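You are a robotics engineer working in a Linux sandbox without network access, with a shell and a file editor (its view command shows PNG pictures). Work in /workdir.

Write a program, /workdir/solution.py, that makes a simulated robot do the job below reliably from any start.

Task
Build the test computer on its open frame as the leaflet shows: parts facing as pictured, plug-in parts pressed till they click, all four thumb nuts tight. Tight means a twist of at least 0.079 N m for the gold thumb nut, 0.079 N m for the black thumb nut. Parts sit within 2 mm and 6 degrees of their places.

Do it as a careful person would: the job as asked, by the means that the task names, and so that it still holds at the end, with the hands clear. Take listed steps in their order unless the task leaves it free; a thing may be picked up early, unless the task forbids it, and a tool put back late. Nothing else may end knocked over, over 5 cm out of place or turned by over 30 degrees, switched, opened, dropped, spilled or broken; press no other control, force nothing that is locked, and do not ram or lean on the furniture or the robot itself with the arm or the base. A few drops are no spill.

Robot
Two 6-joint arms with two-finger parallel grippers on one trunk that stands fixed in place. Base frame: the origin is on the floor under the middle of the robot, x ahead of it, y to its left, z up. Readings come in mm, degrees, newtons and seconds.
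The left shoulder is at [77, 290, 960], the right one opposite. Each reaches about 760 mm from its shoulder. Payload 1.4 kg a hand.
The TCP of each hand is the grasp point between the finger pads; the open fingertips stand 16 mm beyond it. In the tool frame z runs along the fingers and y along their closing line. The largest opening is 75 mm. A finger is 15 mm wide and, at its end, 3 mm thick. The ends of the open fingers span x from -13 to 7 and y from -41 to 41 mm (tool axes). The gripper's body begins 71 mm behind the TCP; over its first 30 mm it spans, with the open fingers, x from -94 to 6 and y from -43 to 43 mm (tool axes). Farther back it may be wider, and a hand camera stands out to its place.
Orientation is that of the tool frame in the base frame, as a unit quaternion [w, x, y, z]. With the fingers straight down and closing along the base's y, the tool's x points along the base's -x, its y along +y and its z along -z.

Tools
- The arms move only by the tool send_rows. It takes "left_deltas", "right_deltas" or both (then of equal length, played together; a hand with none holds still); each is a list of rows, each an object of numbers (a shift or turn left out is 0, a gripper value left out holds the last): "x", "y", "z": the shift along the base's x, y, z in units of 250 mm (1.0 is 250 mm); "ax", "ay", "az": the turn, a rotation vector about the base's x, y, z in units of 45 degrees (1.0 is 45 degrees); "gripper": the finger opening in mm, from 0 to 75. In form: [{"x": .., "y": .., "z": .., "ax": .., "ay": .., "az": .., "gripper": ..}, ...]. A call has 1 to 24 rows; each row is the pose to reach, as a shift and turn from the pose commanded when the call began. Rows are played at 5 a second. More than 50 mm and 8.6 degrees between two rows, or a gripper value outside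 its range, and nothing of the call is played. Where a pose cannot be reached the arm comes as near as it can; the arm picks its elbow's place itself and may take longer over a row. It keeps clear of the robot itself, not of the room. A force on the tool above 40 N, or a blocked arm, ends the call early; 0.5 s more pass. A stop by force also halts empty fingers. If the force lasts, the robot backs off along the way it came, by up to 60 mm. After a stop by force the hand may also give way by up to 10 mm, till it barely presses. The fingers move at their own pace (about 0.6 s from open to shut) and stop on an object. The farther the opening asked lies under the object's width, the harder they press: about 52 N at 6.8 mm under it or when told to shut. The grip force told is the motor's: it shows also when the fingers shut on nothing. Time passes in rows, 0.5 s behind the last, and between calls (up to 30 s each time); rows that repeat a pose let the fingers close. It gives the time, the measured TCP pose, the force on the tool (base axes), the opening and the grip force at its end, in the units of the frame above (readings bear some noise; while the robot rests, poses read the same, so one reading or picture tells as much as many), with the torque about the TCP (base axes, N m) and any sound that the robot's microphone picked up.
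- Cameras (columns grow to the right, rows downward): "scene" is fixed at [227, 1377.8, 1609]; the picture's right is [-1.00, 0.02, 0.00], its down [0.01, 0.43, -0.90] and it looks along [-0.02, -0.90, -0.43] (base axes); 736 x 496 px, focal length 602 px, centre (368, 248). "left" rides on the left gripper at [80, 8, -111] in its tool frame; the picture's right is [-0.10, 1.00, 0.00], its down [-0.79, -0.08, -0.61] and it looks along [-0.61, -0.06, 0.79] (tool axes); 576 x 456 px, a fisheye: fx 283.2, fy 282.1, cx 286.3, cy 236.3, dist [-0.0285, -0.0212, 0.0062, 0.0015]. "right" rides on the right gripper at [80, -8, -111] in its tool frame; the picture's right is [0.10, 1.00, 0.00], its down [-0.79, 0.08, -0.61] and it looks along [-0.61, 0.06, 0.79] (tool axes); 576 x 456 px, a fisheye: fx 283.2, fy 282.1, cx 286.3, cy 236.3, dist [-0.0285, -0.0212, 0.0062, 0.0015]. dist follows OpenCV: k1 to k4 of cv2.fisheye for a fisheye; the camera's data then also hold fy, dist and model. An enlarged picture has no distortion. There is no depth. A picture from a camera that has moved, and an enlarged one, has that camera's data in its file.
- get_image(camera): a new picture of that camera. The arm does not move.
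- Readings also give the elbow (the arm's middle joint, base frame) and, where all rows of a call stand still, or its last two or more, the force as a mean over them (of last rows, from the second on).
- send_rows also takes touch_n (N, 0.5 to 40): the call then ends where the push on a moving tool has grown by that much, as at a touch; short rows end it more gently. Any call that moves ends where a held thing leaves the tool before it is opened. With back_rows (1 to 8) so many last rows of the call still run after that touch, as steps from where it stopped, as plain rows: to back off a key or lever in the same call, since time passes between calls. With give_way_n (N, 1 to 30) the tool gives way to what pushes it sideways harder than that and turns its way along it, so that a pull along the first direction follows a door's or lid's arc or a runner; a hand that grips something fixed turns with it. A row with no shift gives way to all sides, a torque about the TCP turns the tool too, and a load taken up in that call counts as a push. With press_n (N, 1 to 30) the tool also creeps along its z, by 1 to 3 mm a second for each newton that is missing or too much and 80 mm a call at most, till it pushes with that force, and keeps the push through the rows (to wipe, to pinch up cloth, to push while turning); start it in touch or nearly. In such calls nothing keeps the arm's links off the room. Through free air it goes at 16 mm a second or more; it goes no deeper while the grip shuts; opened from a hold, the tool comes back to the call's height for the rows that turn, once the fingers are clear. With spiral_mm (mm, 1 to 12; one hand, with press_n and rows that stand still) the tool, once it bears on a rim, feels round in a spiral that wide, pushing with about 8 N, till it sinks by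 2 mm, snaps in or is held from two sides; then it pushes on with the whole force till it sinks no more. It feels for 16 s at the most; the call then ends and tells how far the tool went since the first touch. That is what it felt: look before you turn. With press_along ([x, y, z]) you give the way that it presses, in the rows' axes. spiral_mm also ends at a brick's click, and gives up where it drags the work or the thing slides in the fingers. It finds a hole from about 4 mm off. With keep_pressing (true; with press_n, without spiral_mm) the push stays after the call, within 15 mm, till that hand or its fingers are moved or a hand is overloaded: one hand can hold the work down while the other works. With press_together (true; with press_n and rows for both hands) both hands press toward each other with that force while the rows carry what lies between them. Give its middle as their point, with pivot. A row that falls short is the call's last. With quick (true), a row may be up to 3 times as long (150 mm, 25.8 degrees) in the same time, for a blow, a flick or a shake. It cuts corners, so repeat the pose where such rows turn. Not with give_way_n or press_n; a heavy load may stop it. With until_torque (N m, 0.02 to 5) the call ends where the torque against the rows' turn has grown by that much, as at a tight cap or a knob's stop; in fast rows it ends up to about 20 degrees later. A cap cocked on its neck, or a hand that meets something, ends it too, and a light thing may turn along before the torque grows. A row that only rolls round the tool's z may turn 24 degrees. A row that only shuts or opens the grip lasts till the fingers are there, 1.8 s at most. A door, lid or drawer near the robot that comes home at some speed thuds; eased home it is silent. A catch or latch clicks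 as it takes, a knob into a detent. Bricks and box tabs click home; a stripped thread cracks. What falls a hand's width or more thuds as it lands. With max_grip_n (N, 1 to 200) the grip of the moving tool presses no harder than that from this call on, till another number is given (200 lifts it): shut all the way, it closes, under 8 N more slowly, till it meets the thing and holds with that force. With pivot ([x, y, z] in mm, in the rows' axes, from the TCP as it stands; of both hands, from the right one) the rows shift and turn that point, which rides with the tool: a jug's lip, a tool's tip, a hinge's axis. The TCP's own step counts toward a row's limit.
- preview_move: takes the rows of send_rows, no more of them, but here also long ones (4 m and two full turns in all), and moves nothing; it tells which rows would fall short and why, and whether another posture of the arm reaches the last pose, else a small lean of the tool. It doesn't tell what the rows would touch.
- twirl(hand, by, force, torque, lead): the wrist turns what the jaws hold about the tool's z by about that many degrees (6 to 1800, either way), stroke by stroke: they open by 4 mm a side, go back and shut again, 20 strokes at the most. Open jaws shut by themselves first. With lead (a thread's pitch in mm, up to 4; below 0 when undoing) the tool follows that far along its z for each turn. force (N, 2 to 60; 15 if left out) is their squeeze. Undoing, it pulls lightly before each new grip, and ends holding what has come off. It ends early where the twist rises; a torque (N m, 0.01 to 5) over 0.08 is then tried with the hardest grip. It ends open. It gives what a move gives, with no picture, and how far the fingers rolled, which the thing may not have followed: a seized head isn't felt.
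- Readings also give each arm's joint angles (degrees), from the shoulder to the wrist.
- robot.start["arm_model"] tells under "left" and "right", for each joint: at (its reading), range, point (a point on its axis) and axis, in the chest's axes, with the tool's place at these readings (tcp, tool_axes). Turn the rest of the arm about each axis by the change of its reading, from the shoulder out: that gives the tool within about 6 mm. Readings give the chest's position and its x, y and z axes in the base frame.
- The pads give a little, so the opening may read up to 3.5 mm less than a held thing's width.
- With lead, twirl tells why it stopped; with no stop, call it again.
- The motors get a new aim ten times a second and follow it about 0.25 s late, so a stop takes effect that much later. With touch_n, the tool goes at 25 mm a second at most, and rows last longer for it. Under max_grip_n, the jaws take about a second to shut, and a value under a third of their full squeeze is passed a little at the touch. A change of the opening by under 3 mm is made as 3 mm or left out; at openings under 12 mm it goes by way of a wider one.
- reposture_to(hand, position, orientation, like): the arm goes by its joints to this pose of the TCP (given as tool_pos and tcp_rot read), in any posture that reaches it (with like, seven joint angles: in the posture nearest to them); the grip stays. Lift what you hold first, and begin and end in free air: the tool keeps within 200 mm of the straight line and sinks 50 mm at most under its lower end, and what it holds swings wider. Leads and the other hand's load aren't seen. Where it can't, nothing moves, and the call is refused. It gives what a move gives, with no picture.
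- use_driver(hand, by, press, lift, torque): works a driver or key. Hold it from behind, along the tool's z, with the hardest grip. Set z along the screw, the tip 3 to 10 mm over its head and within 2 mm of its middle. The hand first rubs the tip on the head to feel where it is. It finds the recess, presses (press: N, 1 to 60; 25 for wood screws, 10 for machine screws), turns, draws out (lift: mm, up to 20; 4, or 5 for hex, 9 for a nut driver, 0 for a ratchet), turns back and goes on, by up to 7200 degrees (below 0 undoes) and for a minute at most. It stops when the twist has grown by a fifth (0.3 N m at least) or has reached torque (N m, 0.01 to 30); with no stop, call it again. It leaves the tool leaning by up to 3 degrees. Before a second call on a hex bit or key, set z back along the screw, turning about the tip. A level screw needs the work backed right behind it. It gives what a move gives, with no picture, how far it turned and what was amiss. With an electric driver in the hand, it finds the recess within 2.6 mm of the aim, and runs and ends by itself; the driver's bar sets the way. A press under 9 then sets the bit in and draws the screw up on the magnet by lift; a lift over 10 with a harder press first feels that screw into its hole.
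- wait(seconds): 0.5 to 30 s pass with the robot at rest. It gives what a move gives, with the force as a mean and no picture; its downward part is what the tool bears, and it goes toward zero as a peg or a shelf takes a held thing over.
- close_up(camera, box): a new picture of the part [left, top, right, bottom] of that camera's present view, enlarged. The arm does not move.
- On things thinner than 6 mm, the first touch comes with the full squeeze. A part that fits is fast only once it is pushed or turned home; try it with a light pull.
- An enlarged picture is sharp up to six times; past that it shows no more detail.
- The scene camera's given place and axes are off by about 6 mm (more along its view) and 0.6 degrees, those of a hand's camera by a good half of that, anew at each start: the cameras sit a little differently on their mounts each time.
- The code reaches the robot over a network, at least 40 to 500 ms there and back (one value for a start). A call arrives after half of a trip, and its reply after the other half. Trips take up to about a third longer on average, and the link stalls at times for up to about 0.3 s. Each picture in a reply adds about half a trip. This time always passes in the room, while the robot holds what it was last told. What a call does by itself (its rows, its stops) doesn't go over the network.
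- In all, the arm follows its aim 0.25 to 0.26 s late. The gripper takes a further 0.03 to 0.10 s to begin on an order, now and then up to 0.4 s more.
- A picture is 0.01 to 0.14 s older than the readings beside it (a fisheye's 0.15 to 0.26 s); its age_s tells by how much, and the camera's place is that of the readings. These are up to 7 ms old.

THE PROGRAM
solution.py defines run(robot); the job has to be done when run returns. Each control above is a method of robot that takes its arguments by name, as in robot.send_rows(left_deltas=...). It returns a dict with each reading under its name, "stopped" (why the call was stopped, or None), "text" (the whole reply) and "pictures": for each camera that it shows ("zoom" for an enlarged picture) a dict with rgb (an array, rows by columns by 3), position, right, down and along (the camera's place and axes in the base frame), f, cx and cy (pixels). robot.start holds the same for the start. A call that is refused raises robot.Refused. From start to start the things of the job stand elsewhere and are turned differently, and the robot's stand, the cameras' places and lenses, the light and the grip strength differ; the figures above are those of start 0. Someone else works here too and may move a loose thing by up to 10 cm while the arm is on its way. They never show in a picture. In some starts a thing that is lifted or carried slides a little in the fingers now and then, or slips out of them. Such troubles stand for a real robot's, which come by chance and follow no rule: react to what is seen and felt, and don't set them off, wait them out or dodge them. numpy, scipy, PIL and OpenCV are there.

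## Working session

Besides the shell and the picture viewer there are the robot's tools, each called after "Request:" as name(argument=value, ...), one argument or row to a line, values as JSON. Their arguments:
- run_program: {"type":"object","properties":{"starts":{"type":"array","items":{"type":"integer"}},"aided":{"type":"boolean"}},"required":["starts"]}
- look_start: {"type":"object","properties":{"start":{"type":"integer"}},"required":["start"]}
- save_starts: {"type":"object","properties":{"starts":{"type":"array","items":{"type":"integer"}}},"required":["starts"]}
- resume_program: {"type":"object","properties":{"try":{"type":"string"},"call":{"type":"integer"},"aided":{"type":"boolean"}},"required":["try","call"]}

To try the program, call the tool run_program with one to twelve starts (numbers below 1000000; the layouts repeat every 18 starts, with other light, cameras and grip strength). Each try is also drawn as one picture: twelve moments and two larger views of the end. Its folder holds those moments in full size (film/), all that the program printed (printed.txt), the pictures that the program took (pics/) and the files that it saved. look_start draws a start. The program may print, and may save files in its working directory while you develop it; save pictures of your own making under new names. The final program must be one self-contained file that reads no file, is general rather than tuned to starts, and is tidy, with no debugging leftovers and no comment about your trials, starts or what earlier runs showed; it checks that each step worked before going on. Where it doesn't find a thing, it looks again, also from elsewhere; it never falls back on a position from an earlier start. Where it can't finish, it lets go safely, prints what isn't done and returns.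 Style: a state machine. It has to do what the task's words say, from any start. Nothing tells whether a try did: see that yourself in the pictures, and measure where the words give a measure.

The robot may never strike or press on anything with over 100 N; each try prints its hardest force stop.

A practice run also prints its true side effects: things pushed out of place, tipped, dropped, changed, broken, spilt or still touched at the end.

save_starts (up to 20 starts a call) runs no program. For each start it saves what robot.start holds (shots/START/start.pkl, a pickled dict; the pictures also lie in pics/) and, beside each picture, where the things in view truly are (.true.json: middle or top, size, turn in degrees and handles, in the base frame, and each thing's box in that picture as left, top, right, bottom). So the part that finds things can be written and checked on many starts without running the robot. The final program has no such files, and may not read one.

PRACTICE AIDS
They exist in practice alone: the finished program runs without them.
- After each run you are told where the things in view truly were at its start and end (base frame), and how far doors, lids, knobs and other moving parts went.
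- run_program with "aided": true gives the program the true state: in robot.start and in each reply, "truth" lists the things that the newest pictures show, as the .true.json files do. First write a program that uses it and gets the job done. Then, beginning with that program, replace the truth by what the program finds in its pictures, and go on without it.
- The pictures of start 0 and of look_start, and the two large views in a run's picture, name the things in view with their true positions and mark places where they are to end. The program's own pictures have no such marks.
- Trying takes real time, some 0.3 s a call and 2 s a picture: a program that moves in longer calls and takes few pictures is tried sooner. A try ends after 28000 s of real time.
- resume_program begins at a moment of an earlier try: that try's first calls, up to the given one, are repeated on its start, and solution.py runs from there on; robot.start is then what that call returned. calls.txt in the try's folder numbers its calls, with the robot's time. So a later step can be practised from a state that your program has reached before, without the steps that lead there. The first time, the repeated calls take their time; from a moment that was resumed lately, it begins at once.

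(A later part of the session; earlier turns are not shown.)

```bash
cd /workdir && cat src/h_plan.py
```

```text
# ------------------------------------------------------------------ clearance

def sheet(corners, step):
    """Points spread over a quadrilateral."""
    a, b, c, d = np.array(corners, float)
    rows = np.linspace(0, 1, math.ceil(max(norm(d - a), norm(c - b)) / step) + 1)
    ends = [(a + share * (d - a), b + share * (c - b)) for share in rows]
    return np.vstack([np.linspace(first, last, math.ceil(norm(last - first) / step) + 1) for first, last in ends])


def skin(solid, step):
    """Points spread over the sides of a solid."""
    under, over = np.split(solid.corners, 2)
    sides = [(under[k - 1], under[k], over[k], over[k - 1]) for k in range(len(under))]
    points = np.vstack([sheet(side, step) for side in sides + ([under, over] if len(under) == 4 else [])])
    return points[spaced(points, range(len(points)), step / 2, len(points))]


class Glove:
    """Points on a shut hand, with the way each moves as it opens and the extra margin that it needs."""

    def __init__(self):
        groups = []
        for side in (1, -1):
            for k, (first, second) in enumerate(zip(FINGER_LEVELS, FINGER_LEVELS[1:])):
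                for face in (2, 3):
                    corners = [(x, side * ring[face], ring[0]) for ring, xs in ((first, (first[1], 6.6)), (second, (6.6, second[1])))
                               for x in xs]
                    groups.append((sheet(corners, 5.0 + 5 * k), side, k * (face - 2)))
            groups.append((sheet([(x, side * 25, z) for x, z in ((-94, -52), (7, -52), (7, -66), (-94, -66))], 14), side, 2))
        groups += [(skin(solid, 20.0), 0, 3) for solid in hand_body()]
        self.points = np.vstack([points for points, _, _ in groups])
        self.sides = np.concatenate([np.full(len(points), side) for points, side, _ in groups])
        self.extras = np.concatenate([np.full(len(points), extra) for points, _, extra in groups])
        self.few = np.unique(np.r_[ConvexHull(self.points + np.outer(self.sides, (0, 15, 0))).vertices])
        self.basis = np.c_[self.points, np.ones(len(self.points)), self.sides / 2].T.astype(np.float32)

    def at(self, tools, openings, chosen=slice(None)):
        frames = np.concatenate([tools[:, :3], tools[:, :3, 1:2] * openings[:, None, None]], 2, dtype=np.float32)
        basis = self.basis[:, chosen]
        return (frames.reshape(-1, 5) @ basis).reshape(len(tools), 3, basis.shape[1]).swapaxes(1, 2)


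GLOVE = Glove()


class Relief:
    """The heights of a scene on a millimetre grid, widened by growing margins."""

    CORNER, SIZE = np.array([150, -750]), np.array([850, 1500])
    WIDER, HIGHER = (1, 3, 5, 8, 12, 17), np.array([0.6, 1.0, 1.2, 4.0, 8.0, 12.0])
    GAPS = np.array([2.7, 4.7, 6.7])

    def __init__(self, things, base=None):
        self.plain = np.full(self.SIZE, BENCH_TOP - 200, np.float32) if base is None else base.plain.copy()
        for shape, frame in things:
            for solid in shape.solids:
                self.stamp(solid, frame)

    def maps(self):
        maps, heights = [], self.plain
        for step in range(1, self.WIDER[-1] + 1):
            heights = cv2.dilate(heights, cv2.getStructuringElement(cv2.MORPH_RECT if step % 2 else cv2.MORPH_CROSS, (3, 3)))
            if step in self.WIDER:
                maps.append(heights + np.float32(self.HIGHER[len(maps)]))
        return np.stack(maps)

    def stamp(self, solid, frame):
        corners = apply(frame, solid.corners)[:, :2] - self.CORNER
        low, high = (np.clip(limit, 0, self.SIZE).astype(int) for limit in (corners.min(0), corners.max(0) + 2))
        normals = solid.normals @ frame[:3, :3].T
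        offsets = solid.offsets + normals @ frame[:3, 3] + 0.5 * np.hypot(normals[:, 0], normals[:, 1])
        x, y = (np.arange(a, b) + corner for a, b, corner in zip(low, high, self.CORNER))
        rise = np.where(np.abs(normals[:, 2]) < 1e-5, 1e-5, normals[:, 2])
        bounds = (offsets - np.multiply.outer(x, normals[:, 0])[:, None] - np.multiply.outer(y, normals[:, 1])) / rise
        top, bottom = bounds[..., rise > 0].min(-1), bounds[..., rise < 0].max(-1)
        patch = self.plain[low[0]:high[0], low[1]:high[1]]
        np.maximum(patch, np.where(top >= bottom, top, -np.inf), out=patch)

    @classmethod
    def cells(cls, points):
        x, y = (np.clip(points[..., k] + float(0.5 - cls.CORNER[k]), 0, float(cls.SIZE[k] - 1)).astype(np.int32) for k in (0, 1))
        return x * int(cls.SIZE[1]) + y

    def spaces(self, low, high):
        """For each cell, the distance to the nearest one whose height over the bench lies outside a range."""
        inside = (self.plain > BENCH_TOP + low) & (self.plain < BENCH_TOP + high)
        return cv2.distanceTransform(inside.astype(np.uint8), cv2.DIST_L2, 5)

    def heights(self, points):
        return self.plain.take(self.cells(points))

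    def lowered(self, kind, frames, ray):
        """Poses moved along a ray until they touch the ground."""
        frames, points = frames.copy(), placed(frames, kind.skin)
        for way in (ray / ray[2], ray / ray[2], UP):
            shifts = np.outer((self.heights(points) - points[..., 2]).max(1), way)
            frames[:, :3, 3] += shifts
            points += shifts[:, None]
        return frames

    def clear(self, points, margins):
        layers = np.minimum(margins, len(self.WIDER) - 1).astype(np.int32) * self.plain.size
        return (points[..., 2] >= self.maps.take(self.cells(points) + layers)).all(-1)

    def under(self, motors):
        """Whether it stays below the wrist's housings."""
        points = motors[..., None, :] + np.array([(16, 0, -23), (-16, 0, -23), (0, 16, -23), (0, -16, -23)])
        return (points[..., 2] >= self.maps[-1].take(self.cells(points))).all((-1, -2))

    def room(self, tools, widths, grades=3):
        """For each hand pose, the widest of the finger gaps that is clear from above; -1 for none."""
        room, left = np.full(len(tools), -1), np.arange(len(tools))
        for grade, finger_gap in enumerate(self.GAPS[:grades]):
            for chosen in (GLOVE.few, slice(None)):
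                fits = [self.clear(GLOVE.at(tools[part], np.minimum(widths[part] + 2 * finger_gap, 75), chosen),
                                   GLOVE.extras[chosen] + grade) for part in np.array_split(left, len(left) // 300 + 1)]
                left = left[np.concatenate(fits)]
            room[left] = grade
        return room


# --------------------------------------------------------------------- grasps

STAND_OFF = 55.0


def backed(distance):
    """The step of a hand back along its fingers."""
    return pose((0, 0, -distance))


class Grasps:
    """Tool poses in a thing's own frame, with the widths that the fingers meet, a cost and the widest finger gap for each."""

    def __init__(self, frames, widths, costs, rooms=None):
        self.frames, self.widths, self.costs = np.array(frames), np.array(widths, float), np.array(costs, float)
        self.rooms = np.full(len(self.costs), 2) if rooms is None else np.array(rooms)

    def some(self, chosen):
        return Grasps(self.frames[chosen], self.widths[chosen], self.costs[chosen], self.rooms[chosen])


def grasps_at(pinch, kind):
    """Frame, width and cost of the ways to put the pads on two faces."""
    face, half = pinch.face, pinch.size / 2
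    pad = np.array([(x, z) for z in np.arange(0.5, 27, 1.0) for x in np.arange(6.1, -5.9 - 0.87 * z, -1.0)])
    anchors = [np.zeros(2)] + [sign * half * axis * 0.7 for axis in np.eye(2)[half > 26] for sign in (1, -1)]
    for anchor, angle in itertools.product(anchors, np.radians(np.arange(0, 360, 15))):
        way = np.array([math.sin(angle), -math.cos(angle)])
        behind = (half + np.sign(way) * anchor) / (np.abs(way) + 1e-9)
        entry = int(behind[1] <= behind[0])
        for bite, flip in itertools.product(pinch.bites, (1, -1)):
            axes = np.c_[np.cross(flip * pinch.across, way @ face), flip * pinch.across, way @ face]
            tip = anchor + way * ((bite - 6.3 * abs(way[1 - entry])) / abs(way[entry]) - behind[entry])
            touching = tip + np.outer(pad[:, 0], face @ axes[:, 0]) - np.outer(pad[:, 1], way)
            touching = touching[(np.abs(touching) <= half).all(1)]
            if bite < pinch.size[entry] + 3 and len(touching) >= 30:
                arm = norm(face @ (kind.centre - pinch.middle) - touching.mean(0))
                cost = (36 + 0.12 * arm * min(kind.weight, 4.0) + 0.5 * arm) / math.sqrt(min(len(touching), 300)) - 2.0
                yield pose(pinch.middle + (tip - TIP * way) @ face, axes), pinch.width, cost + pinch.cost


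def own_rooms(shape, frames, widths):
    """For each grasp, the widest of the finger gaps with which the hand slips over a shape; -1 for none."""
    rooms = np.full(len(frames), -1)
    for grade, finger_gap in enumerate(Relief.GAPS):
        good = np.flatnonzero(rooms == grade - 1)
        for back in (0, 12, 26, 45):
            points = GLOVE.at(frames[good] @ backed(back), np.minimum(widths[good] + 2 * finger_gap, 75))
            owner, spot = np.nonzero(((points > shape.low - 8) & (points < shape.high + 8)).all(-1))
            touch = [shape.distance(points[owner[part], spot[part]]) < 0.4 + 2.0 * GLOVE.extras[spot[part]]
                     for part in np.array_split(np.arange(len(owner)), len(owner) // 5000 + 1)]
            good = np.delete(good, owner[np.concatenate(touch)])
        rooms[good] = grade
    return rooms


@functools.lru_cache(maxsize=None)
def grasps_of(kind):
    """The grasps that the hand can slip over the thing along its fingers."""
    grasps = Grasps(*zip(*(grasp for pinch in kind.pinches for grasp in grasps_at(pinch, kind))))
    grasps.rooms = own_rooms(kind.shape, grasps.frames, grasps.widths)
    return grasps.some(grasps.rooms >= 0)


def one_grasp(kind, frame, width):
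    return Grasps([frame], [width], [0.0], np.maximum(own_rooms(kind.shape, frame[None], np.array([width])), 0))


def crowding(grasps):
    """For all pairs of grasps, a cost for the two hands' closeness; infinite where they would meet."""
    grid, corner, step = hand_field()
    result, extras = np.zeros((len(grasps.frames),) * 2), GLOVE.extras[::3]
    points = GLOVE.at(grasps.frames, grasps.widths + 14, slice(None, None, 3))
    for k, (frame, width) in enumerate(zip(grasps.frames, grasps.widths)):
        local = apply(inverse(frame), points)
        local[..., 1] = np.abs(local[..., 1]) - (width / 2 + 7) * (local[..., 2] > -66)
        cells = np.clip(np.rint((local - corner) / step), 0, np.array(grid.shape) - 1).astype(int)
        spare = grid[tuple(np.moveaxis(cells, -1, 0))] - 7.0 - 3.0 * extras
        result[k] = np.where(spare.min(1) > 0, np.maximum(16.0 - spare[:, extras == 3].min(1), 0) / 5, np.inf)
    return result + result.T


@functools.lru_cache(maxsize=None)
def hand_field():
    """Distances from a shut hand on a grid."""
    corner, step = np.array([-140.0, -60.0, -240.0]), 4.0
    cells = np.stack(np.meshgrid(np.arange(72), np.arange(40), np.arange(76), indexing="ij"), -1)
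    shape = hand_shape(0.0)
    return np.array([shape.distance(corner + step * layer.reshape(-1, 3)) for layer in cells]).reshape(72, 40, 76), corner, step


# ---------------------------------------------------------------------- routes

SHALLOWER = np.array([0.0, 1.5, 3.0])


class Move:
    """What to do next with a thing: the arm, its grasp, the thing's pose and the opening to come or go with."""

    def __init__(self, action, arm, grasp, width, place, opening, cost, shift=None):
        self.action, self.arm, self.grasp, self.width = action, arm, grasp, width
        self.place, self.opening, self.cost, self.shift = place, opening, cost, shift


def towed(thing, point, shift, steps=6):
    """The poses of a thing on the bench while one of its points is moved along."""
    frames, frame, gyration = [], thing.pose, 0.57 * thing.shape.radius
    for k in range(steps):
        arm = (point + k * shift / steps - apply(frame, thing.kind.centre)) * (1, 1, 0)
        swing = math.degrees(np.cross(arm, shift / steps)[2] / (arm @ arm + gyration ** 2))
        frame = shifted(turned_about(frame, point + k * shift / steps, rz(swing)), shift / steps)
        frames.append(frame)
    return np.array(frames)


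def lies_flat(fan):
    return abs(fan.pose[2, 0]) > 0.7


def off_trunk(tools):
    """Whether the wrist and the camera keep away from the robot's body."""
    return (placed(tools, np.array([-WRIST_TO_TCP, (95.0, 0.0, -120.0)]))[..., 0] > (170, 200)).all(-1)


class Planner:
    """Finds the cheapest way to bring a thing to a goal, regrasping it on the bench or in the air where needed."""

    REGRASP, HANDOVER = 12.0, 10.0

    def __init__(self, scene):
        self.scene, self.arms = scene, scene.arms

    def reach_costs(self, arm, tools, relief):
        """How awkward tool poses are for an arm; infinite where it can't take them."""
        q = arm.calibration.roughly(tools)
        room = leeway(q)
        good = (room > 1.0) & off_trunk(tools)
        good[good] = relief.under(arm.chain.motors(tools[good], q[good]))
        return np.where(good, 16.0 / (np.maximum(room, 0) + 2.0) + (np.maximum(60.0 - q[..., 2], 0) / 14) ** 2, np.inf)

    def standing_costs(self, grasps, places, relief, upright=1.0, care=1.0, steep=0.4):
        """Cost and finger room for each place, arm and grasp, for a thing that is taken or left from above."""
        tools = places[:, None] @ grasps.frames
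        costs = np.full((len(places), 2, len(grasps.frames)), np.inf)
        where = np.nonzero(tools[..., 2, 2] < -steep)
        tools = tools[where]
        above = tools.copy()
        above[:, 2, 3] += 25.0
        spare = np.array([arm.calibration.leeway(above) for arm in self.arms])
        reach = np.where(spare > -2, [self.reach_costs(arm, tools, relief) for arm in self.arms] + 0.4 * np.maximum(4 - spare, 0), np.inf)
        room = np.full(len(tools), -1)
        useful = np.isfinite(reach).any(0)
        room[useful] = np.minimum(relief.room(tools[useful], grasps.widths[where[1]][useful]), grasps.rooms[where[1]][useful])
        tilt = np.degrees(np.arccos(-np.maximum(tools[:, 2, 2], -1)))
        costs[where[0], :, where[1]] = (care * reach + np.array([2.5, 0.8, 0.0, np.inf])[room] + upright * (tilt / 35) ** 2
                                        + (upright - 1) * (tilt / 35) ** 4).T
        rooms = np.zeros((len(places), len(grasps.frames)), int)
        rooms[where] = room
        return costs, rooms

    def taking_costs(self, grasps, places, relief, whole):
        """The same for a hand that comes and goes along its fingers. whole: the scene with the thing itself."""
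        costs, rooms = self.standing_costs(grasps, places, relief, steep=0.12)
        place, index = np.nonzero(np.isfinite(costs).any(1))
        tools = places[place] @ grasps.frames[index] @ backed(STAND_OFF)
        free = (whole.room(tools, grasps.widths[index] + 2 * Relief.GAPS[rooms[place, index]], 1) >= 0) & off_trunk(tools)
< truncated lines 292-337 >
...or the closeness of their cameras and wrist motors."""
        bulges = [np.concatenate([placed(tools, arm.calibration.mount[None, :3, 3]),
                                  arm.chain.motors(tools, arm.calibration.roughly(tools))[:, :2]], axis=1).reshape(-1, 3)
                  for arm, tools in ((self.arms[side], own), (self.arms[1 - side], others))]
        apart = cdist(*bulges).reshape(len(own), 3, len(others), 3).min((1, 3))
        return np.where(apart > 60.0, np.maximum(80.0 - apart, 0.0) / 5, np.inf)

    def plan(self, thing, goal, shunned=()):
        """The next move for a thing on the bench or in a hand, or None."""
        grasps = grasps_of(thing.kind)
        if thing.hand is None:
            thing.square_up()
            start, rooms = self.taking_costs(grasps, self.scene.grounded(thing)[None], self.scene.relief(thing), self.scene.relief())
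            start = start[0] + grasps.costs + self.penalties(grasps, shunned)
        else:
            held = [one_grasp(thing.kind, inverse(thing.local) @ backed(back), thing.width) for back in SHALLOWER]
            grasps = Grasps(*(np.concatenate([getattr(each, field) for each in (*held, grasps)]) for field in vars(grasps)))
            grasps.costs[:len(held)] = np.inf
            start = np.full((2, len(grasps.frames)), np.inf)
            start[self.arms.index(thing.hand), :len(held)] = SHALLOWER ** 2
        if not np.isfinite(start).any():
            return None
        stations = [("deliver", *goal.options(self, thing, grasps))]
        ahead = {"deliver": stations[0][2]}
        if (start + ahead["deliver"].min(0, initial=np.inf)).min() > start.min() + goal.good_enough:
            stations += self.detours(thing, grasps, start, ahead, shunned)
        totals = [ahead[action] + start for action, *_ in stations]
        choice = int(np.argmin([total.min(initial=np.inf) for total in totals]))
        if not np.isfinite(totals[choice]).any():
            return None
        action, places, _, leaving = stations[choice]
        place, side, index = np.unravel_index(totals[choice].argmin(), totals[choice].shape)
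        cost, width = totals[choice].min(), grasps.widths[index]
        if thing.hand is None:
            return Move("pick", self.arms[side], grasps.frames[index], width, thing.pose, width + 2 * Relief.GAPS[rooms[0, index]], cost)
        if action == "hand_over":
            index = leaving[place, side, index]
            width = grasps.widths[index]
            return Move(action, self.arms[1 - side], grasps.frames[index], width, places[place], width + 16, cost)
        return Move(action, self.arms[side], grasps.frames[index], width, places[place], width + 2 * Relief.GAPS[leaving[place, index]], cost)

    def penalties(self, grasps, shunned):
        """Makes grasps dearer that are like ones that have failed."""
        result = np.zeros((2, len(grasps.frames)))
        for arm, frame in shunned:
            near = np.linalg.norm(grasps.frames[:, :3, 3] - frame[:3, 3], axis=1) < 12
            result[self.arms.index(arm)] += 3.0 * (near & (np.einsum("kij,ij->k", grasps.frames[:, :3, :3], frame[:3, :3]) > 2.9))
        return result

    def detours(self, thing, grasps, start, ahead, shunned):
        """Adds the costs to the goal by way of the bench and of the other hand."""
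        kind, relief = thing.kind, self.scene.relief(thing)
        taking = grasps.costs + self.penalties(grasps, shunned)
        firm, leaning = kind.stands
        spots = self.bench_places(kind, relief, firm + leaning)
        standing, rooms = self.taking_costs(grasps, spots, relief, relief)
        after = np.arange(len(spots)).reshape(-1, len(firm + leaning), 8)
        after[:, len(firm):] = after[:, :1]
        meetings = self.air_places(kind)
        holding = self.air_costs(grasps, meetings, relief) if kind.shape.radius > 25 else np.zeros((0, 2, len(grasps.frames)))
        partners = np.zeros(holding.shape, int)
        crowded = crowding(grasps) if len(holding) else None
        value = ahead["deliver"].min(0, initial=np.inf)
        for _ in range(4):
            ahead["put_down"] = standing + (standing + taking + value).min((1, 2), keepdims=True)[after.ravel()] + self.REGRASP
            ahead["hand_over"] = np.full(holding.shape, np.inf)
            for place, side in itertools.product(range(len(holding)), (0, 1)):
                onward = holding[place, 1 - side] + taking[1 - side] + value[1 - side]
                givers, takers = np.flatnonzero(np.isfinite(holding[place, side])), np.flatnonzero(np.isfinite(onward))
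                if len(givers) and len(takers):
                    pairs = crowded[np.ix_(givers, takers)] + onward[takers]
                    pairs += self.jostling(side, meetings[place] @ grasps.frames[givers], meetings[place] @ grasps.frames[takers])
                    ahead["hand_over"][place, side, givers] = holding[place, side, givers] + pairs.min(1) + self.HANDOVER
                    partners[place, side, givers] = takers[pairs.argmin(1)]
            value = np.min([costs.min(0, initial=np.inf) for costs in ahead.values()], axis=0)
            if np.isfinite(start + value).any():
                break
        return [("put_down", spots, standing, rooms), ("hand_over", meetings, holding, partners)]

    def prod(self, thing, place, attempt):
        """For pressing on top of a part that stands in a place: the arm, its pose on the part, the opening and the point of touch."""
        size, crown = np.ptp(thing.shape.corners, axis=0)[:2], thing.kind.crown
        along, across = np.eye(3)[np.argsort(-size)]
        touches, points = [], []
        tilts = [np.eye(3), *(turn(axis * angle) for axis in (along, across) for angle in range(-40, 41, 5) if angle)]
        for tilt, closing in itertools.product(tilts, (along, -along, across, -across)):
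            axes = tilt @ np.c_[np.cross(closing, -UP), closing, -UP]
            touching = SHUT_TIPS[SHUT_TIPS @ axes[2] < (SHUT_TIPS @ axes[2]).min() + 0.1]
            spread = size.max() > 40 and abs(axes[:, 1] @ along) > 0.999
            narrowing = (size.min() < 20 < size.max() / 2) * (12.5 - np.ptp(touching @ axes.T @ across))
            points.append(crown - 0.45 * narrowing * np.sign(crown @ across) * across)
            touches.append((pose(points[-1] - axes @ touching.mean(0), axes), 0.35 * size.max() * spread,
                            narrowing * (0.2 + 0.1 * norm(crown[:2]))))
        touches, met = Grasps(*zip(*touches)), shifted(place, apply(thing.pose - place, crown))
        costs = self.standing_costs(touches, raised(met, 5.0)[None], self.scene.relief(), 3.0)[0][0] + touches.costs
        if not np.isfinite(costs).any():
            raise Trouble(f"the top of the {thing.name} is out of reach")
        for side, index in np.argwhere(np.isfinite(costs)):
            arm, frame = self.arms[side], touches.frames[index]
            strength = arm.strength(arm.calibration.exact(place @ frame), apply(inverse(frame), points[index]))
            costs[side, index] += max((36.0 + 4 * attempt) / strength - 1.0, 0.0) * 9.0 * (1 + attempt)
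        side, index = np.unravel_index(costs.argmin(), costs.shape)
        return self.arms[side], touches.frames[index], touches.widths[index], points[index]

    def vantage(self, arm, thing, point, axis):
        """The way to a pose from which an idle hand's camera sees a point of a thing about along an axis, or None."""
        holder, mount, lens, relief = self.arms[arm is self.arms[0]], arm.calibration.mount, arm.lens, self.scene.relief()
        hands = [hand_axes(yaw, pitch) for yaw in range(-150, 151, 15) for pitch in (-5, 10, 25)]
        tools = np.array([pose(point - axes @ apply(mount, (0, 0, far)), axes) for axes in hands for far in (240, 290, 340)])
        eyes, points = tools @ mount, GLOVE.at(tools, np.full(len(tools), 75.0))
        costs = self.reach_costs(arm, tools, relief) + np.linalg.norm(eyes[:, :3, 3] - point, axis=1) / 100
        costs -= 8 * np.abs(eyes[:, :3, 2] @ axis)
        apart = (placed(tools, -WRIST_TO_TCP[None])[:, 0, 1] - apply(holder.tool, -WRIST_TO_TCP)[1]) * arm.chain.mirror
        costs[(apart < 115) | (eyes[:, 0, 3] < 230) | ~relief.clear(points, np.full(points.shape[1], 5))] = np.inf
        postures = (holder.goal + holder.yielding(holder.goal, -25.0 * UP, np.zeros(3)), holder.goal,
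                    within_range(holder.calibration.exact(raised(holder.tool, 80.0))))
        busy = np.vstack([holder.chain.bones(q) for q in postures])
        for k in np.flatnonzero(np.isfinite(costs)):
            costs[k] += np.inf if cdist(busy, arm.chain.bones(arm.calibration.roughly(tools[k]))).min() < 122.0 else 0.0
        rated = []
        for k in np.argsort(costs)[:min(np.isfinite(costs).sum(), 30)]:
            if min(hand_shape(75.0).distance(apply(inverse(raised(holder.tool, up)), points[k, ::2])).min() for up in (-25, 25, 75)) > 20:
                lens.eye = eyes[k]
                rated.append((costs[k] - 8 * self.scene.exposure(lens, thing), k))
        for _, k in sorted(rated)[:3]:
            with contextlib.suppress(Trouble):
                return self.way(arm, arm.calibration.exact(tools[k]))

    # ---- drawing the frame nearer

    def berth(self):
        """Where the frame is handiest: between the trays, near the bench's edge, toward the left arm."""
        bench, frame = self.scene.bench.pose, self.scene.computer.pose
        square = rz(wrap(heading(bench) - heading(frame), 90)) @ frame[:3, :3]
        reach = np.abs(self.scene.computer.kind.shape.corners @ (bench[:3, :3].T @ square).T).max(0)
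        x = max(BENCH_X[0] + reach[0] + 6.0, apply(inverse(bench), (430, 0, 0))[0])
        right, left = RACK_AT[1] + 120 + reach[1], -104 - reach[1]
        return pose(apply(bench, (x, max(left - 18.0, (left + right) / 2), 0)), square)

    @staticmethod
    def remoteness(frame, berth):
        away = (frame - berth)[:2, 3]
        return math.hypot(away[0], 0.6 * away[1]) + 1.2 * max(gap(frame, berth)[1] - 3.0, 0.0)

    def lane(self, berth, margin):
        """A block over the ground that the frame covers on its way."""
        corners = np.vstack([apply(frame, self.scene.computer.kind.shape.corners) for frame in (self.scene.computer.pose, berth)])
        corners = np.vstack([corners[:, :2] + margin * rz(angle)[:2, 0] for angle in range(0, 360, 45)])
        return Shape([prism(corners[ConvexHull(corners).vertices], (BENCH_TOP - 10, BENCH_TOP + 200), None, sharp=False)])

    def reserved(self):
        """The strip beside the rack, if a flat fan is yet to be tipped up there."""
        strip = Shape([box((-130, 130), (-250, -100), (0, 100), None, pose(RACK_AT), sharp=False)])
        return [(strip, self.scene.bench.pose) for fan in self.scene.named("fan") if fan.local is not None and lies_flat(fan)]

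    def pull(self, berth):
        """The pull at a stud that brings the frame nearest to its berth, or None."""
        computer, relief = self.scene.computer, self.scene.relief(self.scene.computer)
        rim = sheet([(-103, -123, 0), (103, -123, 0), (103, 123, 0), (-103, 123, 0)], 4.0)
        feet = oblong((-94, 94), (-112, 112), 0)
        grasps = grasps_of(computer.kind)
        standing, _ = self.standing_costs(grasps, computer.pose[None], self.scene.relief())

        def distance(frame):
            return self.remoteness(frame, berth)

        pulls = []
        for stud, length, angle in itertools.product(STUDS, (15, 25, 35, 50, 65), range(0, 360, 15)):
            shift = length * rz(angle)[:, 0]
            frames = towed(computer, apply(computer.pose, (*stud, 0)), shift)
            if (distance(frames[-1]) < distance(computer.pose) - 6 and relief.heights(placed(frames[1:], rim)).max() < BENCH_TOP + 1
                    and relief.heights(placed(frames, feet)).min() > BENCH_TOP - 1):
                own = np.linalg.norm(grasps.frames[:, :2, 3] - stud, axis=1) < 40
                ends = np.array([shifted(tool, shift) for tool in computer.pose @ grasps.frames])
                costs = standing[0] + grasps.costs + [np.where(own, self.reach_costs(arm, ends, relief), np.inf) for arm in self.arms]
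                side, k = np.unravel_index(costs.argmin(), costs.shape)
                cost = distance(frames[-1]) + costs.min()
                pulls.append(Move("draw", self.arms[side], grasps.frames[k], grasps.widths[k], frames[-1], 22.0, cost, shift))
        return min((move for move in pulls if np.isfinite(move.cost)), key=lambda move: move.cost, default=None)

    # ---- ways through the air

    def lifted(self, arm, q, height, aside):
        """Joint positions on the way up to a height, as far as the joints allow, and out from beside the other hand."""
        tool = arm.calibration.tool(Posture(q, np.zeros(6)))
        near = gap(tool, self.arms[arm is self.arms[0]].tool)[0] < 220
        shift = np.array([0.0, near * aside * arm.chain.mirror, max(height - tool[2, 3], 0.0)])
        return [q] if norm(shift) < 2 else [q, *arm.line(tool, shifted(tool, shift))]

    def passes(self, arm, first, last, relief):
        """Whether the hand and its load get from one posture to another with room to spare."""
        count = math.ceil(np.abs(last - first).max() / 1.5) + 1
        path = np.linspace(first, last, count + 1)
        tools = np.array([arm.calibration.tool(Posture(q, np.zeros(6))) for q in path])
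        points = GLOVE.at(tools, np.full(len(tools), arm.opening))
        if arm.load is not None:
            points = np.concatenate([points, placed(tools @ arm.load.local, arm.load.kind.skin)], axis=1)
        if not (relief.clear(points, np.full(points.shape[1], 5)) & relief.under(arm.chain.motors(tools, path))).all():
            return False
        other = self.arms[arm is self.arms[0]]
        obstacles = [(hand_shape(75.0), other.tool)] + ([(other.load.shape, other.load.pose)] if other.load else [])
        for shape, frame in obstacles:
            local = apply(inverse(frame), points[:, ::2].reshape(-1, 3))
            local = local[np.linalg.norm(local - shape.middle, axis=1) < shape.radius + 12]
            if len(local) and shape.distance(local).min() < 6.0:
                return False
        return True

    def way(self, arm, q):
        """Joint positions that lead to q: up, across and down."""
        relief = self.scene.relief()
        for aside, height in itertools.product((0, 60, 130), BENCH_TOP + np.r_[40:160:20, 160:330:35]):
            rise, fall = self.lifted(arm, arm.goal, height, aside), self.lifted(arm, q, height, aside)
            for between in ([], [arm.resting]):
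                stops = [rise[-1], *between, fall[-1]]
                if (not between or height > BENCH_TOP + 220) and all(self.passes(arm, a, b, relief) for a, b in zip(stops, stops[1:])):
                    return rise[1:] + between + fall[::-1]
        raise Trouble(f"no free way for the {arm.side} arm")
```

```bash
cd /workdir && sed -n 290,339p src/h_plan.py; cat dev/ck.py; grep -n "def grounded" -A22 src/g_sight.py
```

```text
        tools = places[place] @ grasps.frames[index] @ backed(STAND_OFF)
        free = (whole.room(tools, grasps.widths[index] + 2 * Relief.GAPS[rooms[place, index]], 1) >= 0) & off_trunk(tools)
        q = np.array([arm.calibration.roughly(tools) for arm in self.arms])
        free = free & (leeway(drawn_in(q)) > 0) & (q[..., 2] > STRAIGHT + 3.0)
        costs[place, :, index] += np.where(free, 0.3 * np.maximum(LEAST_BEND - q[..., 2], 0.0), np.inf).T
        return costs, rooms

    def free_spots(self, relief, radius, banned=None):
        """Bare places on the mat and the trays with room for a thing: some near each arm and some near both."""
        heights = relief.plain if banned is None else np.maximum(relief.plain, banned.plain)
        space = sum(cv2.distanceTransform((np.abs(heights - floor) < 1.0).astype(np.uint8), cv2.DIST_L2, 5)[::10, ::10]
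                    for floor in (BENCH_TOP, BENCH_TOP + 4.0))
        inland = relief.spaces(-1.0, np.inf)[::10, ::10]
        cells = np.argwhere((space > radius + 10) & (inland > radius + 24))
        points = np.c_[cells * 10 + Relief.CORNER, heights[::10, ::10][tuple(cells.T)]]
        distances = [np.linalg.norm(points[:, :2] - arm.chain.base[:2], axis=1) for arm in self.arms]
        roominess = (3.0 * np.minimum(space - radius, 35) + 1.5 * np.minimum(inland - radius, 130))[tuple(cells.T)]
        chosen = [spaced(points, np.argsort(1.5 * np.abs(distance - 380) - roominess + 0.25 * np.abs(points[:, 1])), 60.0, count)
                  for distance, count in zip([*distances, np.maximum(*distances)], (4, 4, 3))]
        return points[np.unique(np.concatenate(chosen)).astype(int)]

    def bench_places(self, kind, relief, rests, banned=None):
        spots = self.free_spots(relief, 0.8 * kind.shape.radius, banned)
        return np.array([pose(spot, rz(yaw)) @ rest for spot in spots for rest in rests for yaw in range(0, 360, 45)]).reshape(-1, 4, 4)

    def air_places(self, kind):
        """Poses for handing a thing over, far enough in from the bench's edge for it to land there if it slips."""
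        count, x = 400, np.clip(apply(self.scene.bench.pose, (BENCH_X[0] + 105, 0, 0))[0], 370, 470)
        random = np.random.default_rng(1)
        places = np.tile(np.eye(4), (count, 1, 1))
        places[:, :3, :3] = Rotation.random(count, random_state=1).as_matrix()
        middles = random.uniform((x, -50, 935), (x + 70, 50, 965), (count, 3))
        places[:, :3, 3] = middles - places[:, :3, :3] @ kind.shape.middle
        return places

    def air_costs(self, grasps, places, relief):
        """Cost for each place, arm and grasp of holding a thing in the air with the hand on its own side."""
        tools = places[:, None] @ grasps.frames
        costs = np.full((len(places), 2, len(grasps.frames)), np.inf)
        for k, arm in enumerate(self.arms):
            where = np.nonzero((tools[..., 2, 2] < -0.15) & (arm.chain.mirror * tools[..., 1, 2] < -0.1))
            back = tools[where] @ backed(STAND_OFF)
            costs[where[0], k, where[1]] = np.where((arm.calibration.leeway(back) > 3) & off_trunk(back),
                                                    self.reach_costs(arm, tools[where], relief) + 1.0 + back[:, 2, 2], np.inf)
        return costs

    def jostling(self, side, own, others):
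        """For all pairs of poses of one hand and of the other, a cost for the closeness of their cameras and wrist motors."""
        bulges = [np.concatenate([placed(tools, arm.calibration.mount[None, :3, 3]),
                                  arm.chain.motors(tools, arm.calibration.roughly(tools))[:, :2]], axis=1).reshape(-1, 3)
# offline checkpoint loading: exec(open('dev/ck.py').read()); job=ck('037',171)
import glob,sys,pickle
exec(''.join(open(f).read() for f in sorted(glob.glob('/workdir/src/*.py'))))
exec(open('/workdir/dev/trace.py').read()); exec(open('/workdir/dev/harness.py').read()); TR['dir']='/tmp'
class _R: start={}; Refused=type('Refused',(Exception,),{})
def ck(run,call): return restore(_R(),run,call)[1]
exec(open('/workdir/dev/tools.py').read())
import json
def loadpic(run,name):
    d=json.load(open('/workdir/runs/%s/pics/%s.json'%(run,name))); d['rgb']=np.array(Image.open('/workdir/runs/%s/pics/%s.png'%(run,name)).convert('RGB')); return d
def pics(run): return sorted((os.path.basename(f)[:-5] for f in glob.glob('/workdir/runs/%s/pics/*.json'%run) if 'true' not in f),key=lambda n:int(n.split('_')[0]))
78:    def grounded(self, thing):
79-        """A thing's pose, raised out of the mat or tray if it has been measured a little too low."""
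80-        floor = min(self.bare.heights(thing.middle), BENCH_TOP + 4.0)
81-        return raised(thing.pose, max(floor - apply(thing.pose, thing.shape.corners)[:, 2].min(), 0.0))
82-
83-    def is_loose(self, thing):
84-        """Whether a thing is out of the places in the trays."""
85-        return not any(gap(home, thing.pose)[0] < 25 and lean(thing.pose) < 25 for home in self.homes(thing))
86-
87-    def distrust(self, point):
88-        """Has the things near a mishap measured anew when they next come into view."""
89-        for thing in self.placed():
90-            if thing.hand is None and thing is not self.computer and norm((thing.middle - point)[:2]) < thing.shape.radius + 70:
91-                self.belief.loosen(thing, SETTLED)
92-                thing.seen = False
93-
94-    @functools.cached_property
95-    def bare(self):
96-        shoulders = Shape([box((100, 166), (-495, 495), (840, 895), None)])
97-        return Relief([(self.bench.shape, self.bench.pose), (shoulders, pose())])
98-
99-    def relief(self, *without, extra=()):
100-        things = [(thing.shape, thing.pose) for thing in self.placed() if thing.hand is None and thing not in without]
```

```bash
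cd /workdir && cat src/h_slide.py
```

```text
# ------------------------------------------------- things that no grasp fits

class Chart:
    """The cheapest ways along which a thing can slide from where it lies."""

    STEP = 5

    def __init__(self, thing, relief, arms):
        hull = ConvexHull((apply(thing.pose, thing.shape.corners) - thing.middle)[:, :2])
        inner, outer = -hull.equations[:, 2].max(), np.linalg.norm(hull.points, axis=1).max()
        floor = max(relief.heights(thing.middle[:2] + 0.8 * hull.points[hull.vertices]).min() - BENCH_TOP, 0.0)
        tall, low, edge = (relief.spaces(*limits)[::self.STEP, ::self.STEP]
                           for limits in ((-np.inf, floor + 6.0), (-np.inf, floor + 2.0), (-1.0, np.inf)))
        self.points = np.moveaxis(np.indices(tall.shape), 0, -1) * self.STEP + Relief.CORNER
        reach = np.min([np.linalg.norm(self.points - arm.chain.base[:2], axis=-1) for arm in arms], axis=0)
        danger = sum(weight * np.maximum(need - space, 0) for weight, need, space in (
            (0.6, outer + 6, tall), (6.0, inner + 2, tall), (0.2, outer + 4, low), (3.0, inner + 2, low),
            (0.5, 45, edge), (8.0, 18, edge), (0.03, reach, 520)))
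        index, links = np.arange(tall.size).reshape(tall.shape), []
        for step in itertools.product(range(-2, 3), repeat=2):
            if math.gcd(*step) == 1:
                here, there = index[2:-2, 2:-2].ravel(), np.roll(index, step, (0, 1))[2:-2, 2:-2].ravel()
                worse = np.maximum(danger.flat[there] - danger.flat[here], 0)
                links.append((self.STEP * norm(step) * (1 + 0.05 * danger.flat[there]) + 4.0 * worse, here, there))
        weights, *ends = map(np.concatenate, zip(*links))
        graph = coo_matrix((weights, ends), (tall.size,) * 2)
        self.costs, self.before = dijkstra(graph, indices=self.cell(thing.middle), return_predecessors=True)
        self.start, self.homeward = thing.middle[:2], min(((arm.chain.base - thing.middle)[:2] for arm in arms), key=norm)

    def cell(self, point):
        cells = np.rint((point[..., :2] - Relief.CORNER) / self.STEP).astype(int)
        return np.ravel_multi_index(tuple(np.moveaxis(cells, -1, 0)), self.points.shape[:2], mode="clip")

    def legs(self, goal):
        """Ends of straight first legs of the way to a point."""
        cells = [self.cell(goal)]
        while self.before[cells[-1]] >= 0:
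            cells.append(self.before[cells[-1]])
        way = np.vstack([self.points.reshape(-1, 2)[cells[:0:-1]], goal[:2]])
        straight = [k for k in range(1, len(way)) if norm(way[k] - way[0]) < 130
                    and np.abs((way[:k] - way[0]) @ unit(way[k] - way[0])[::-1].dot(np.diag((1, -1)))).max() < 5.0]
        return [way[k] for k in sorted({math.ceil(share * max(straight, default=0)) for share in (1.0, 0.6, 0.3)})]

    def inward(self):
        """Ends of short free legs toward the nearer arm, for a thing at the edge of its reach."""
        ends = [(length, self.start + length * unit(self.homeward)) for length in (12.0, 24.0)]
        return [end for length, end in ends if norm(self.homeward) > 660 and self.costs[self.cell(end)] < 1.5 * length + 10]


def tipping_path(flip):
    """Tool poses and forces that roll the flat fan up over a tray's edge, which is the y axis, with x into the tray."""
    contact, tools, forces = np.array([-80.0, 0.0, 11.0]), [], []
    for angle in range(0, 91, 10):
        axes = hand_axes(180, np.interp(angle, (0, 90), (-20, 0))) @ rz(flip)
        tools.append(pose(ry(angle) @ contact - axes @ rz(-flip) @ (2.8 if flip else 6.6, 0, TIP), axes))
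        forces.append(-6.0 * unit(ry(angle) @ contact))
    return np.array(tools), np.array(forces)


def pointed(yaw, pitch, roll):
    """The pose of a shut hand whose lowest point is the origin."""
    axes = hand_axes(yaw, pitch) @ rz(roll)
    tips = SHUT_TIPS @ axes.T
    return pose(-tips[tips[:, 2] < tips[:, 2].min() + 0.3].mean(0), axes)


@functools.lru_cache(maxsize=None)
def pointings():
    """Such poses for all ways to hold the hand, each with its roll."""
    ways = itertools.product(range(-90, 91, 15), (0, 15, 30, 45, 55, 64), (0, 60, -60, 90, -90, 115, -115))
    return [(pointed(*way), way[2]) for way in ways]


class Coaxer:
    """Plans to slide a thing with the fingertips until it can be grasped, or, for the flat fan, tipped up."""

    def __init__(self, planner):
        self.planner, self.scene, self.arms = planner, planner.scene, planner.arms

    def plan(self, thing):
        if not self.scene.is_loose(thing):
            return None
        relief, here = self.scene.relief(thing), self.scene.grounded(thing)
        lying = settled(thing.kind, here, apply(here, thing.shape.corners)[:, 2].min())
        if np.ptp(apply(lying, thing.shape.corners)[:, 2]) > 35:
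            return self.shove(thing, relief)
        chart = Chart(thing, relief, self.arms)
        if (lying @ grasps_of(thing.kind).frames)[:, 2, 2].min() < -0.12:
            goal = self.handy_place(thing, here, lying, relief, chart)
            return None if goal is None else self.stroke(thing, relief, chart, goal, 0.0)
        tipping = self.tipping(thing, relief, chart)
        if tipping is None:
            return None
        askew = wrap(heading(tipping.place) - math.degrees(math.atan2(thing.pose[1, 1], thing.pose[0, 1])), 90)
        depth, along, _ = apply(inverse(tipping.place), thing.middle)
        if -68 < depth < -36 and abs(along) < 9 and abs(askew) < 16:
            return tipping
        goal = apply(tipping.place, (-9 - 40 * np.abs(rz(askew)[0]).sum(), 0, 0))
        return self.stroke(thing, relief, chart, goal, askew)

    def handy_place(self, thing, here, lying, relief, chart):
        """The point nearest along the chart where the thing is easy to grasp, unless it is so where it lies."""
        points, grasps = chart.points[::3, ::3].reshape(-1, 2), grasps_of(thing.kind)
        points = points[np.argsort(chart.costs[chart.cell(points)])][6:1500]
        for part in np.array_split(points, 30) if self.unease(thing, here[None], relief)[0] > 9.5 else ():
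            places = np.array([shifted(lying, np.r_[point - thing.middle[:2], 0]) for point in part])
            costs = (self.planner.taking_costs(grasps, places, relief, relief)[0] + grasps.costs).min((1, 2))
            if costs.min() < 9.0:
                return part[np.argmin(costs + chart.costs[chart.cell(part)] / 25)]

    def tipping(self, thing, relief, chart):
        """The move that tips the flat fan up at the best place along the trays' edges."""
        walls = []
        for tray, frame in trays():
            corners = apply(self.scene.bench.pose @ frame, tray.solids[0].corners[4:])
            for first, last in zip(corners, np.roll(corners, -1, 0)):
                along = unit(last - first)
                axes = np.c_[np.cross(UP, along), -along, UP]
                walls += [pose(first + along * length, axes) for length in np.arange(25, norm(last - first) - 25, 4)]
        walls = np.array(walls)
        lying, standing, near = (relief.heights(placed(walls, sheet(oblong(xs, (-half, half), 0), 2.0))).max(1) - BENCH_TOP
                                 for xs, half in (((-92, -3), 44), ((2, 17), 44), ((2, 25), 54)))
        middles = placed(walls, np.array([[-48.0, 0, 0]]))[:, 0]
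        aside = np.abs(np.einsum("ki,ki->k", thing.middle - middles, walls[:, :3, 1]))
        extra = chart.costs[chart.cell(middles)] / 40 + 3.0 * (near > 5) + np.minimum(aside, 12) / 8
        good = (lying < 1) & (standing < 5) & (relief.heights(middles) > BENCH_TOP - 1)
        walls, extra, moves = walls[good], extra[good], []
        for flip, opening in ((0, 40.0), (90, 0.0), (-90, 0.0)):
            tools = tipping_path(flip)[0][::3]
            path = Grasps([shifted(tools[0], (-25, 0, 0)), *tools], [opening] * 5, np.zeros(5))
            costs = self.planner.standing_costs(path, walls, relief)[0].max(2) + extra[:, None] + abs(flip) / 30
            if np.isfinite(costs).any():
                k, side = np.unravel_index(costs.argmin(), costs.shape)
                moves.append(Move("tip_up", self.arms[side], flip, 0.0, walls[k], opening, costs.min()))
        return min(moves, key=lambda move: move.cost, default=None)

    def touches(self, thing, way, paired):
        """Ways to set the fingertips on a thing's top. Those of a flat hand find little hold there."""
        around = [26.0 * rz(angle)[:, 0] for angle in range(0, 360, 45) if not paired]
        for offset in [-5.0 * way] if thing.shape.radius < 20 else [0 * way, *around]:
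            above = thing.middle + offset + 150.0 * UP
            drop = cast([(thing.shape, thing.pose)], above, -UP[None])[0][0]
            for pointing, roll in pointings() if np.isfinite(drop) else ():
                if not paired or thing.name == "fan" and not roll:
                    cost = 0.02 * norm(offset) + 0.05 * abs(np.cross(offset, way)[2]) + 40.0 * (lean(pointing) < 145)
                    yield shifted(pointing, above - drop * UP), 54.0 * paired, cost - paired

    @staticmethod
    def brink(thing, own, way):
        """Where a thing's top ends, going from its middle in some direction. own: its relief."""
        line = thing.middle + np.outer(np.arange(thing.shape.radius), way)
        heights = own.heights(line)
        return np.c_[line[:, :2], heights][heights > heights.max() - 1.2][-1]

    def rakes(self, thing, own, way):
        """Ways to lay the shut fingers of a flat hand over a thing's far edge."""
        edge, bearing = self.brink(thing, own, -way), math.degrees(math.atan2(-way[1], -way[0]))
        ways = itertools.product(range(-24, 25, 4), (45, 55, 61, 64, 66), (0, 60, -60, 70, -70, 90, -90), (8.0, 6.0, 4.5))
        for aside, pitch, roll, over in ways if abs(bearing) < 100 else ():
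            tool = shifted(pointed(bearing + aside, pitch, roll), edge + over * rz(bearing + aside)[:, 0])
            points = GLOVE.at(tool[None], np.zeros(1))[0]
            yield raised(tool, (own.heights(points) - points[:, 2]).max() + 2.0), 0.0, 1.0 + 2.0 * (8.0 - over) + abs(aside) / 15

    def straddles(self, thing, own, way):
        """Ways for a flat hand to set the pad of its upper finger on a thing's near edge, with the lower one beside it."""
        for angle in range(0, 360, 20) if thing.shape.radius > 30 else ():
            edge = self.brink(thing, own, rz(angle)[:, 0])
            offset = (edge - thing.middle) * (1, 1, 0)
            for pointing, roll in pointings():
                axes, ahead = pointing[:3, :3], unit(pointing[:3, 2] * (1, 1, 0) + 1e-6 * way)
                if abs(roll) == 90 and lean(pointing) < 140 and ahead @ unit(offset) < -0.6:
                    tool = pose(edge + 6.0 * ahead - axes @ (0.3, 10.0 * np.sign(axes[2, 1]), TIP), axes)
                    yield tool, 20.0, 3.0 + 0.08 * abs(np.cross(offset, way)[2]) - 0.03 * offset @ way

    def sweeps(self, thing, own, way):
        """Ways to set the shut fingertips behind a thick thing, so as to push it along."""
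        edge = self.brink(thing, own, -way)
        for (pointing, _), space in itertools.product(pointings(), (8.0, 13.0)) if edge[2] > BENCH_TOP + 20 else ():
            yield shifted(pointing, edge - space * way - 11.0 * UP), 0.0, 5.0 + 0.3 * space

    def stroke(self, thing, relief, chart, goal, askew):
        """The best straight slide along the way to a goal, which with two fingertips also turns the thing."""
        whole, own, moves = self.scene.relief(), Relief([(thing.shape, thing.pose)]), []
        for end in chart.legs(goal) + chart.inward():
            shift = np.r_[end - thing.middle[:2], 0.0]
            way, angle = unit(shift), np.clip(askew, -15 - 0.5 * norm(shift), 15 + 0.5 * norm(shift))
            single = [*self.touches(thing, way, False), *self.rakes(thing, own, way), *self.straddles(thing, own, way)]
            for action, angle, holds in (("drag", angle, list(self.touches(thing, way, True))), ("drag", 0.0, single),
                                         ("shove", 0.0, list(self.sweeps(thing, own, way)))):
                if holds:
                    places = np.array([shifted(turned_about(thing.pose, thing.middle, rz(share * angle)), share * shift)
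                                       for share in (0.25, 0.5, 0.75, 1.0)])
                    cost, arm, frame, opening = self.best_hold(thing, Grasps(*zip(*holds)), places, whole, relief)
                    cost -= 12.0 * math.log(norm(shift) + 5) + 0.2 * abs(angle)
                    moves.append(Move(action, arm, frame, 0.0, places[-1], opening, cost, shift + 5.0 * way * (action == "shove")))
        return min((move for move in moves if np.isfinite(move.cost)), key=lambda move: move.cost, default=None)

    def best_hold(self, thing, holds, places, whole, relief):
        """Cost, arm, pose on the thing and opening of the best of some hand poses with which to slide it through some places."""
        holds.frames = inverse(thing.pose) @ holds.frames
        costs = self.planner.standing_costs(holds, raised(thing.pose, 3.5)[None], whole)[0][0] + holds.costs
        chosen = np.isfinite(costs).any(0)
        costs[:, chosen] += self.planner.standing_costs(holds.some(chosen), places, relief)[0].max(0)
        side, k = np.unravel_index(costs.argmin(), costs.shape)
        return costs.min(), self.arms[side], holds.frames[k], holds.widths[k]

    def walls(self, thing):
        """Points on a thing's steep sides that a fingertip can come down to, each with a way to push there."""
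        own, span = Relief([(thing.shape, thing.pose)], self.scene.bare), np.arange(-thing.shape.radius - 10, thing.shape.radius)
        for angle, aside in itertools.product(range(0, 360, 20), span[::9]):
            way = rz(angle)[:, 0]
            line = thing.middle + aside * np.cross(UP, way) + np.outer(span, way)
            heights = own.heights(line)
            steep = heights[3:] - heights[:-3] > 14
            for k in np.flatnonzero(steep[:-1] & ~steep[1:]):
                for height in {heights[k + 3] - 9.0, np.clip(BENCH_TOP + 22.0, heights[k] + 5.0, heights[k + 3] - 9.0)}:
                    start = np.r_[line[k, :2], height] - 9.0 * way
                    (far,), _, (normal,), _ = cast([(thing.shape, thing.pose)], start, way[None])
                    if far < 20 and normal @ way < -0.75:
                        yield start, start + far * way, way

    def unease(self, thing, places, relief):
        """How hard a thing is to grasp at some places, going by its best few grasps with and without its neighbours."""
        grasps, result = grasps_of(thing.kind), 0.0
        for share, ground in ((1.0, relief), (0.4, self.scene.bare)):
            costs = (self.planner.taking_costs(grasps, places, ground, ground)[0] + grasps.costs).reshape(len(places), -1)
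            result += share * np.minimum(np.sort(costs)[:, :3], 16.0).mean(1)
        return result

    def shove(self, thing, relief):
        """The sideways push after which a tall thing is likely to be easiest to grasp."""
        planner, step, pushes = self.planner, 13.0, []
        snags = relief.maps[1].take(relief.cells(apply(thing.pose, thing.kind.skin))) - apply(thing.pose, thing.kind.skin)[:, 2]
        for start, contact, way in self.walls(thing):
            places = towed(thing, contact, 6 * step * way)
            points = placed(places, thing.kind.skin)
            snag = (relief.maps[1].take(relief.cells(points)) - points[..., 2] - np.maximum(snags, 1.0)).max(1)
            free = (snag < 6.0) & (relief.heights(points).min(1) > BENCH_TOP - 1) & [gap(thing.pose, place)[1] < 55 for place in places]
            places = places[:np.argmin([*free, False])]
            if len(places) >= 2:
                costs = np.convolve(np.r_[22.4, self.unease(thing, places, relief), 22.4], (0.3, 0.5, 0.2), "valid")
                middles = placed(places, thing.shape.middle[None])[:, 0, :2]
                reach = np.min([np.linalg.norm(middles - arm.chain.base[:2], axis=1) for arm in self.arms], axis=0)
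                costs += 0.02 * np.abs(reach - 450) + 0.1 * np.maximum(reach - 640, 0)
                costs += np.maximum.accumulate(np.maximum(snag[:len(places)], 0)) + 0.03 * (contact[2] - BENCH_TOP)
                k = costs.argmin()
                pushes.append((costs[k], start, contact - start + (k + 1) * step * way, places[k]))
        whole, moves = self.scene.relief(), []
        hands = Grasps([frame for frame, _ in pointings()], np.zeros(len(pointings())), np.zeros(len(pointings())))
        for cost, start, shift, place in sorted(pushes, key=lambda push: push[0]):
            costs = np.maximum(*(planner.standing_costs(hands, pose(point)[None], ground)[0][0]
                                 for point, ground in ((start, whole), (start + shift, relief))))
            side, k = np.unravel_index(costs.argmin(), costs.shape)
            if np.isfinite(costs.min()):
                grasp = inverse(thing.pose) @ shifted(hands.frames[k], start)
                moves.append(Move("shove", self.arms[side], grasp, 0.0, place, 0.0, cost + 0.5 * costs.min(), shift))
            if len(moves) == 12:
                break
        return min(moves, key=lambda move: move.cost, default=None)
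```

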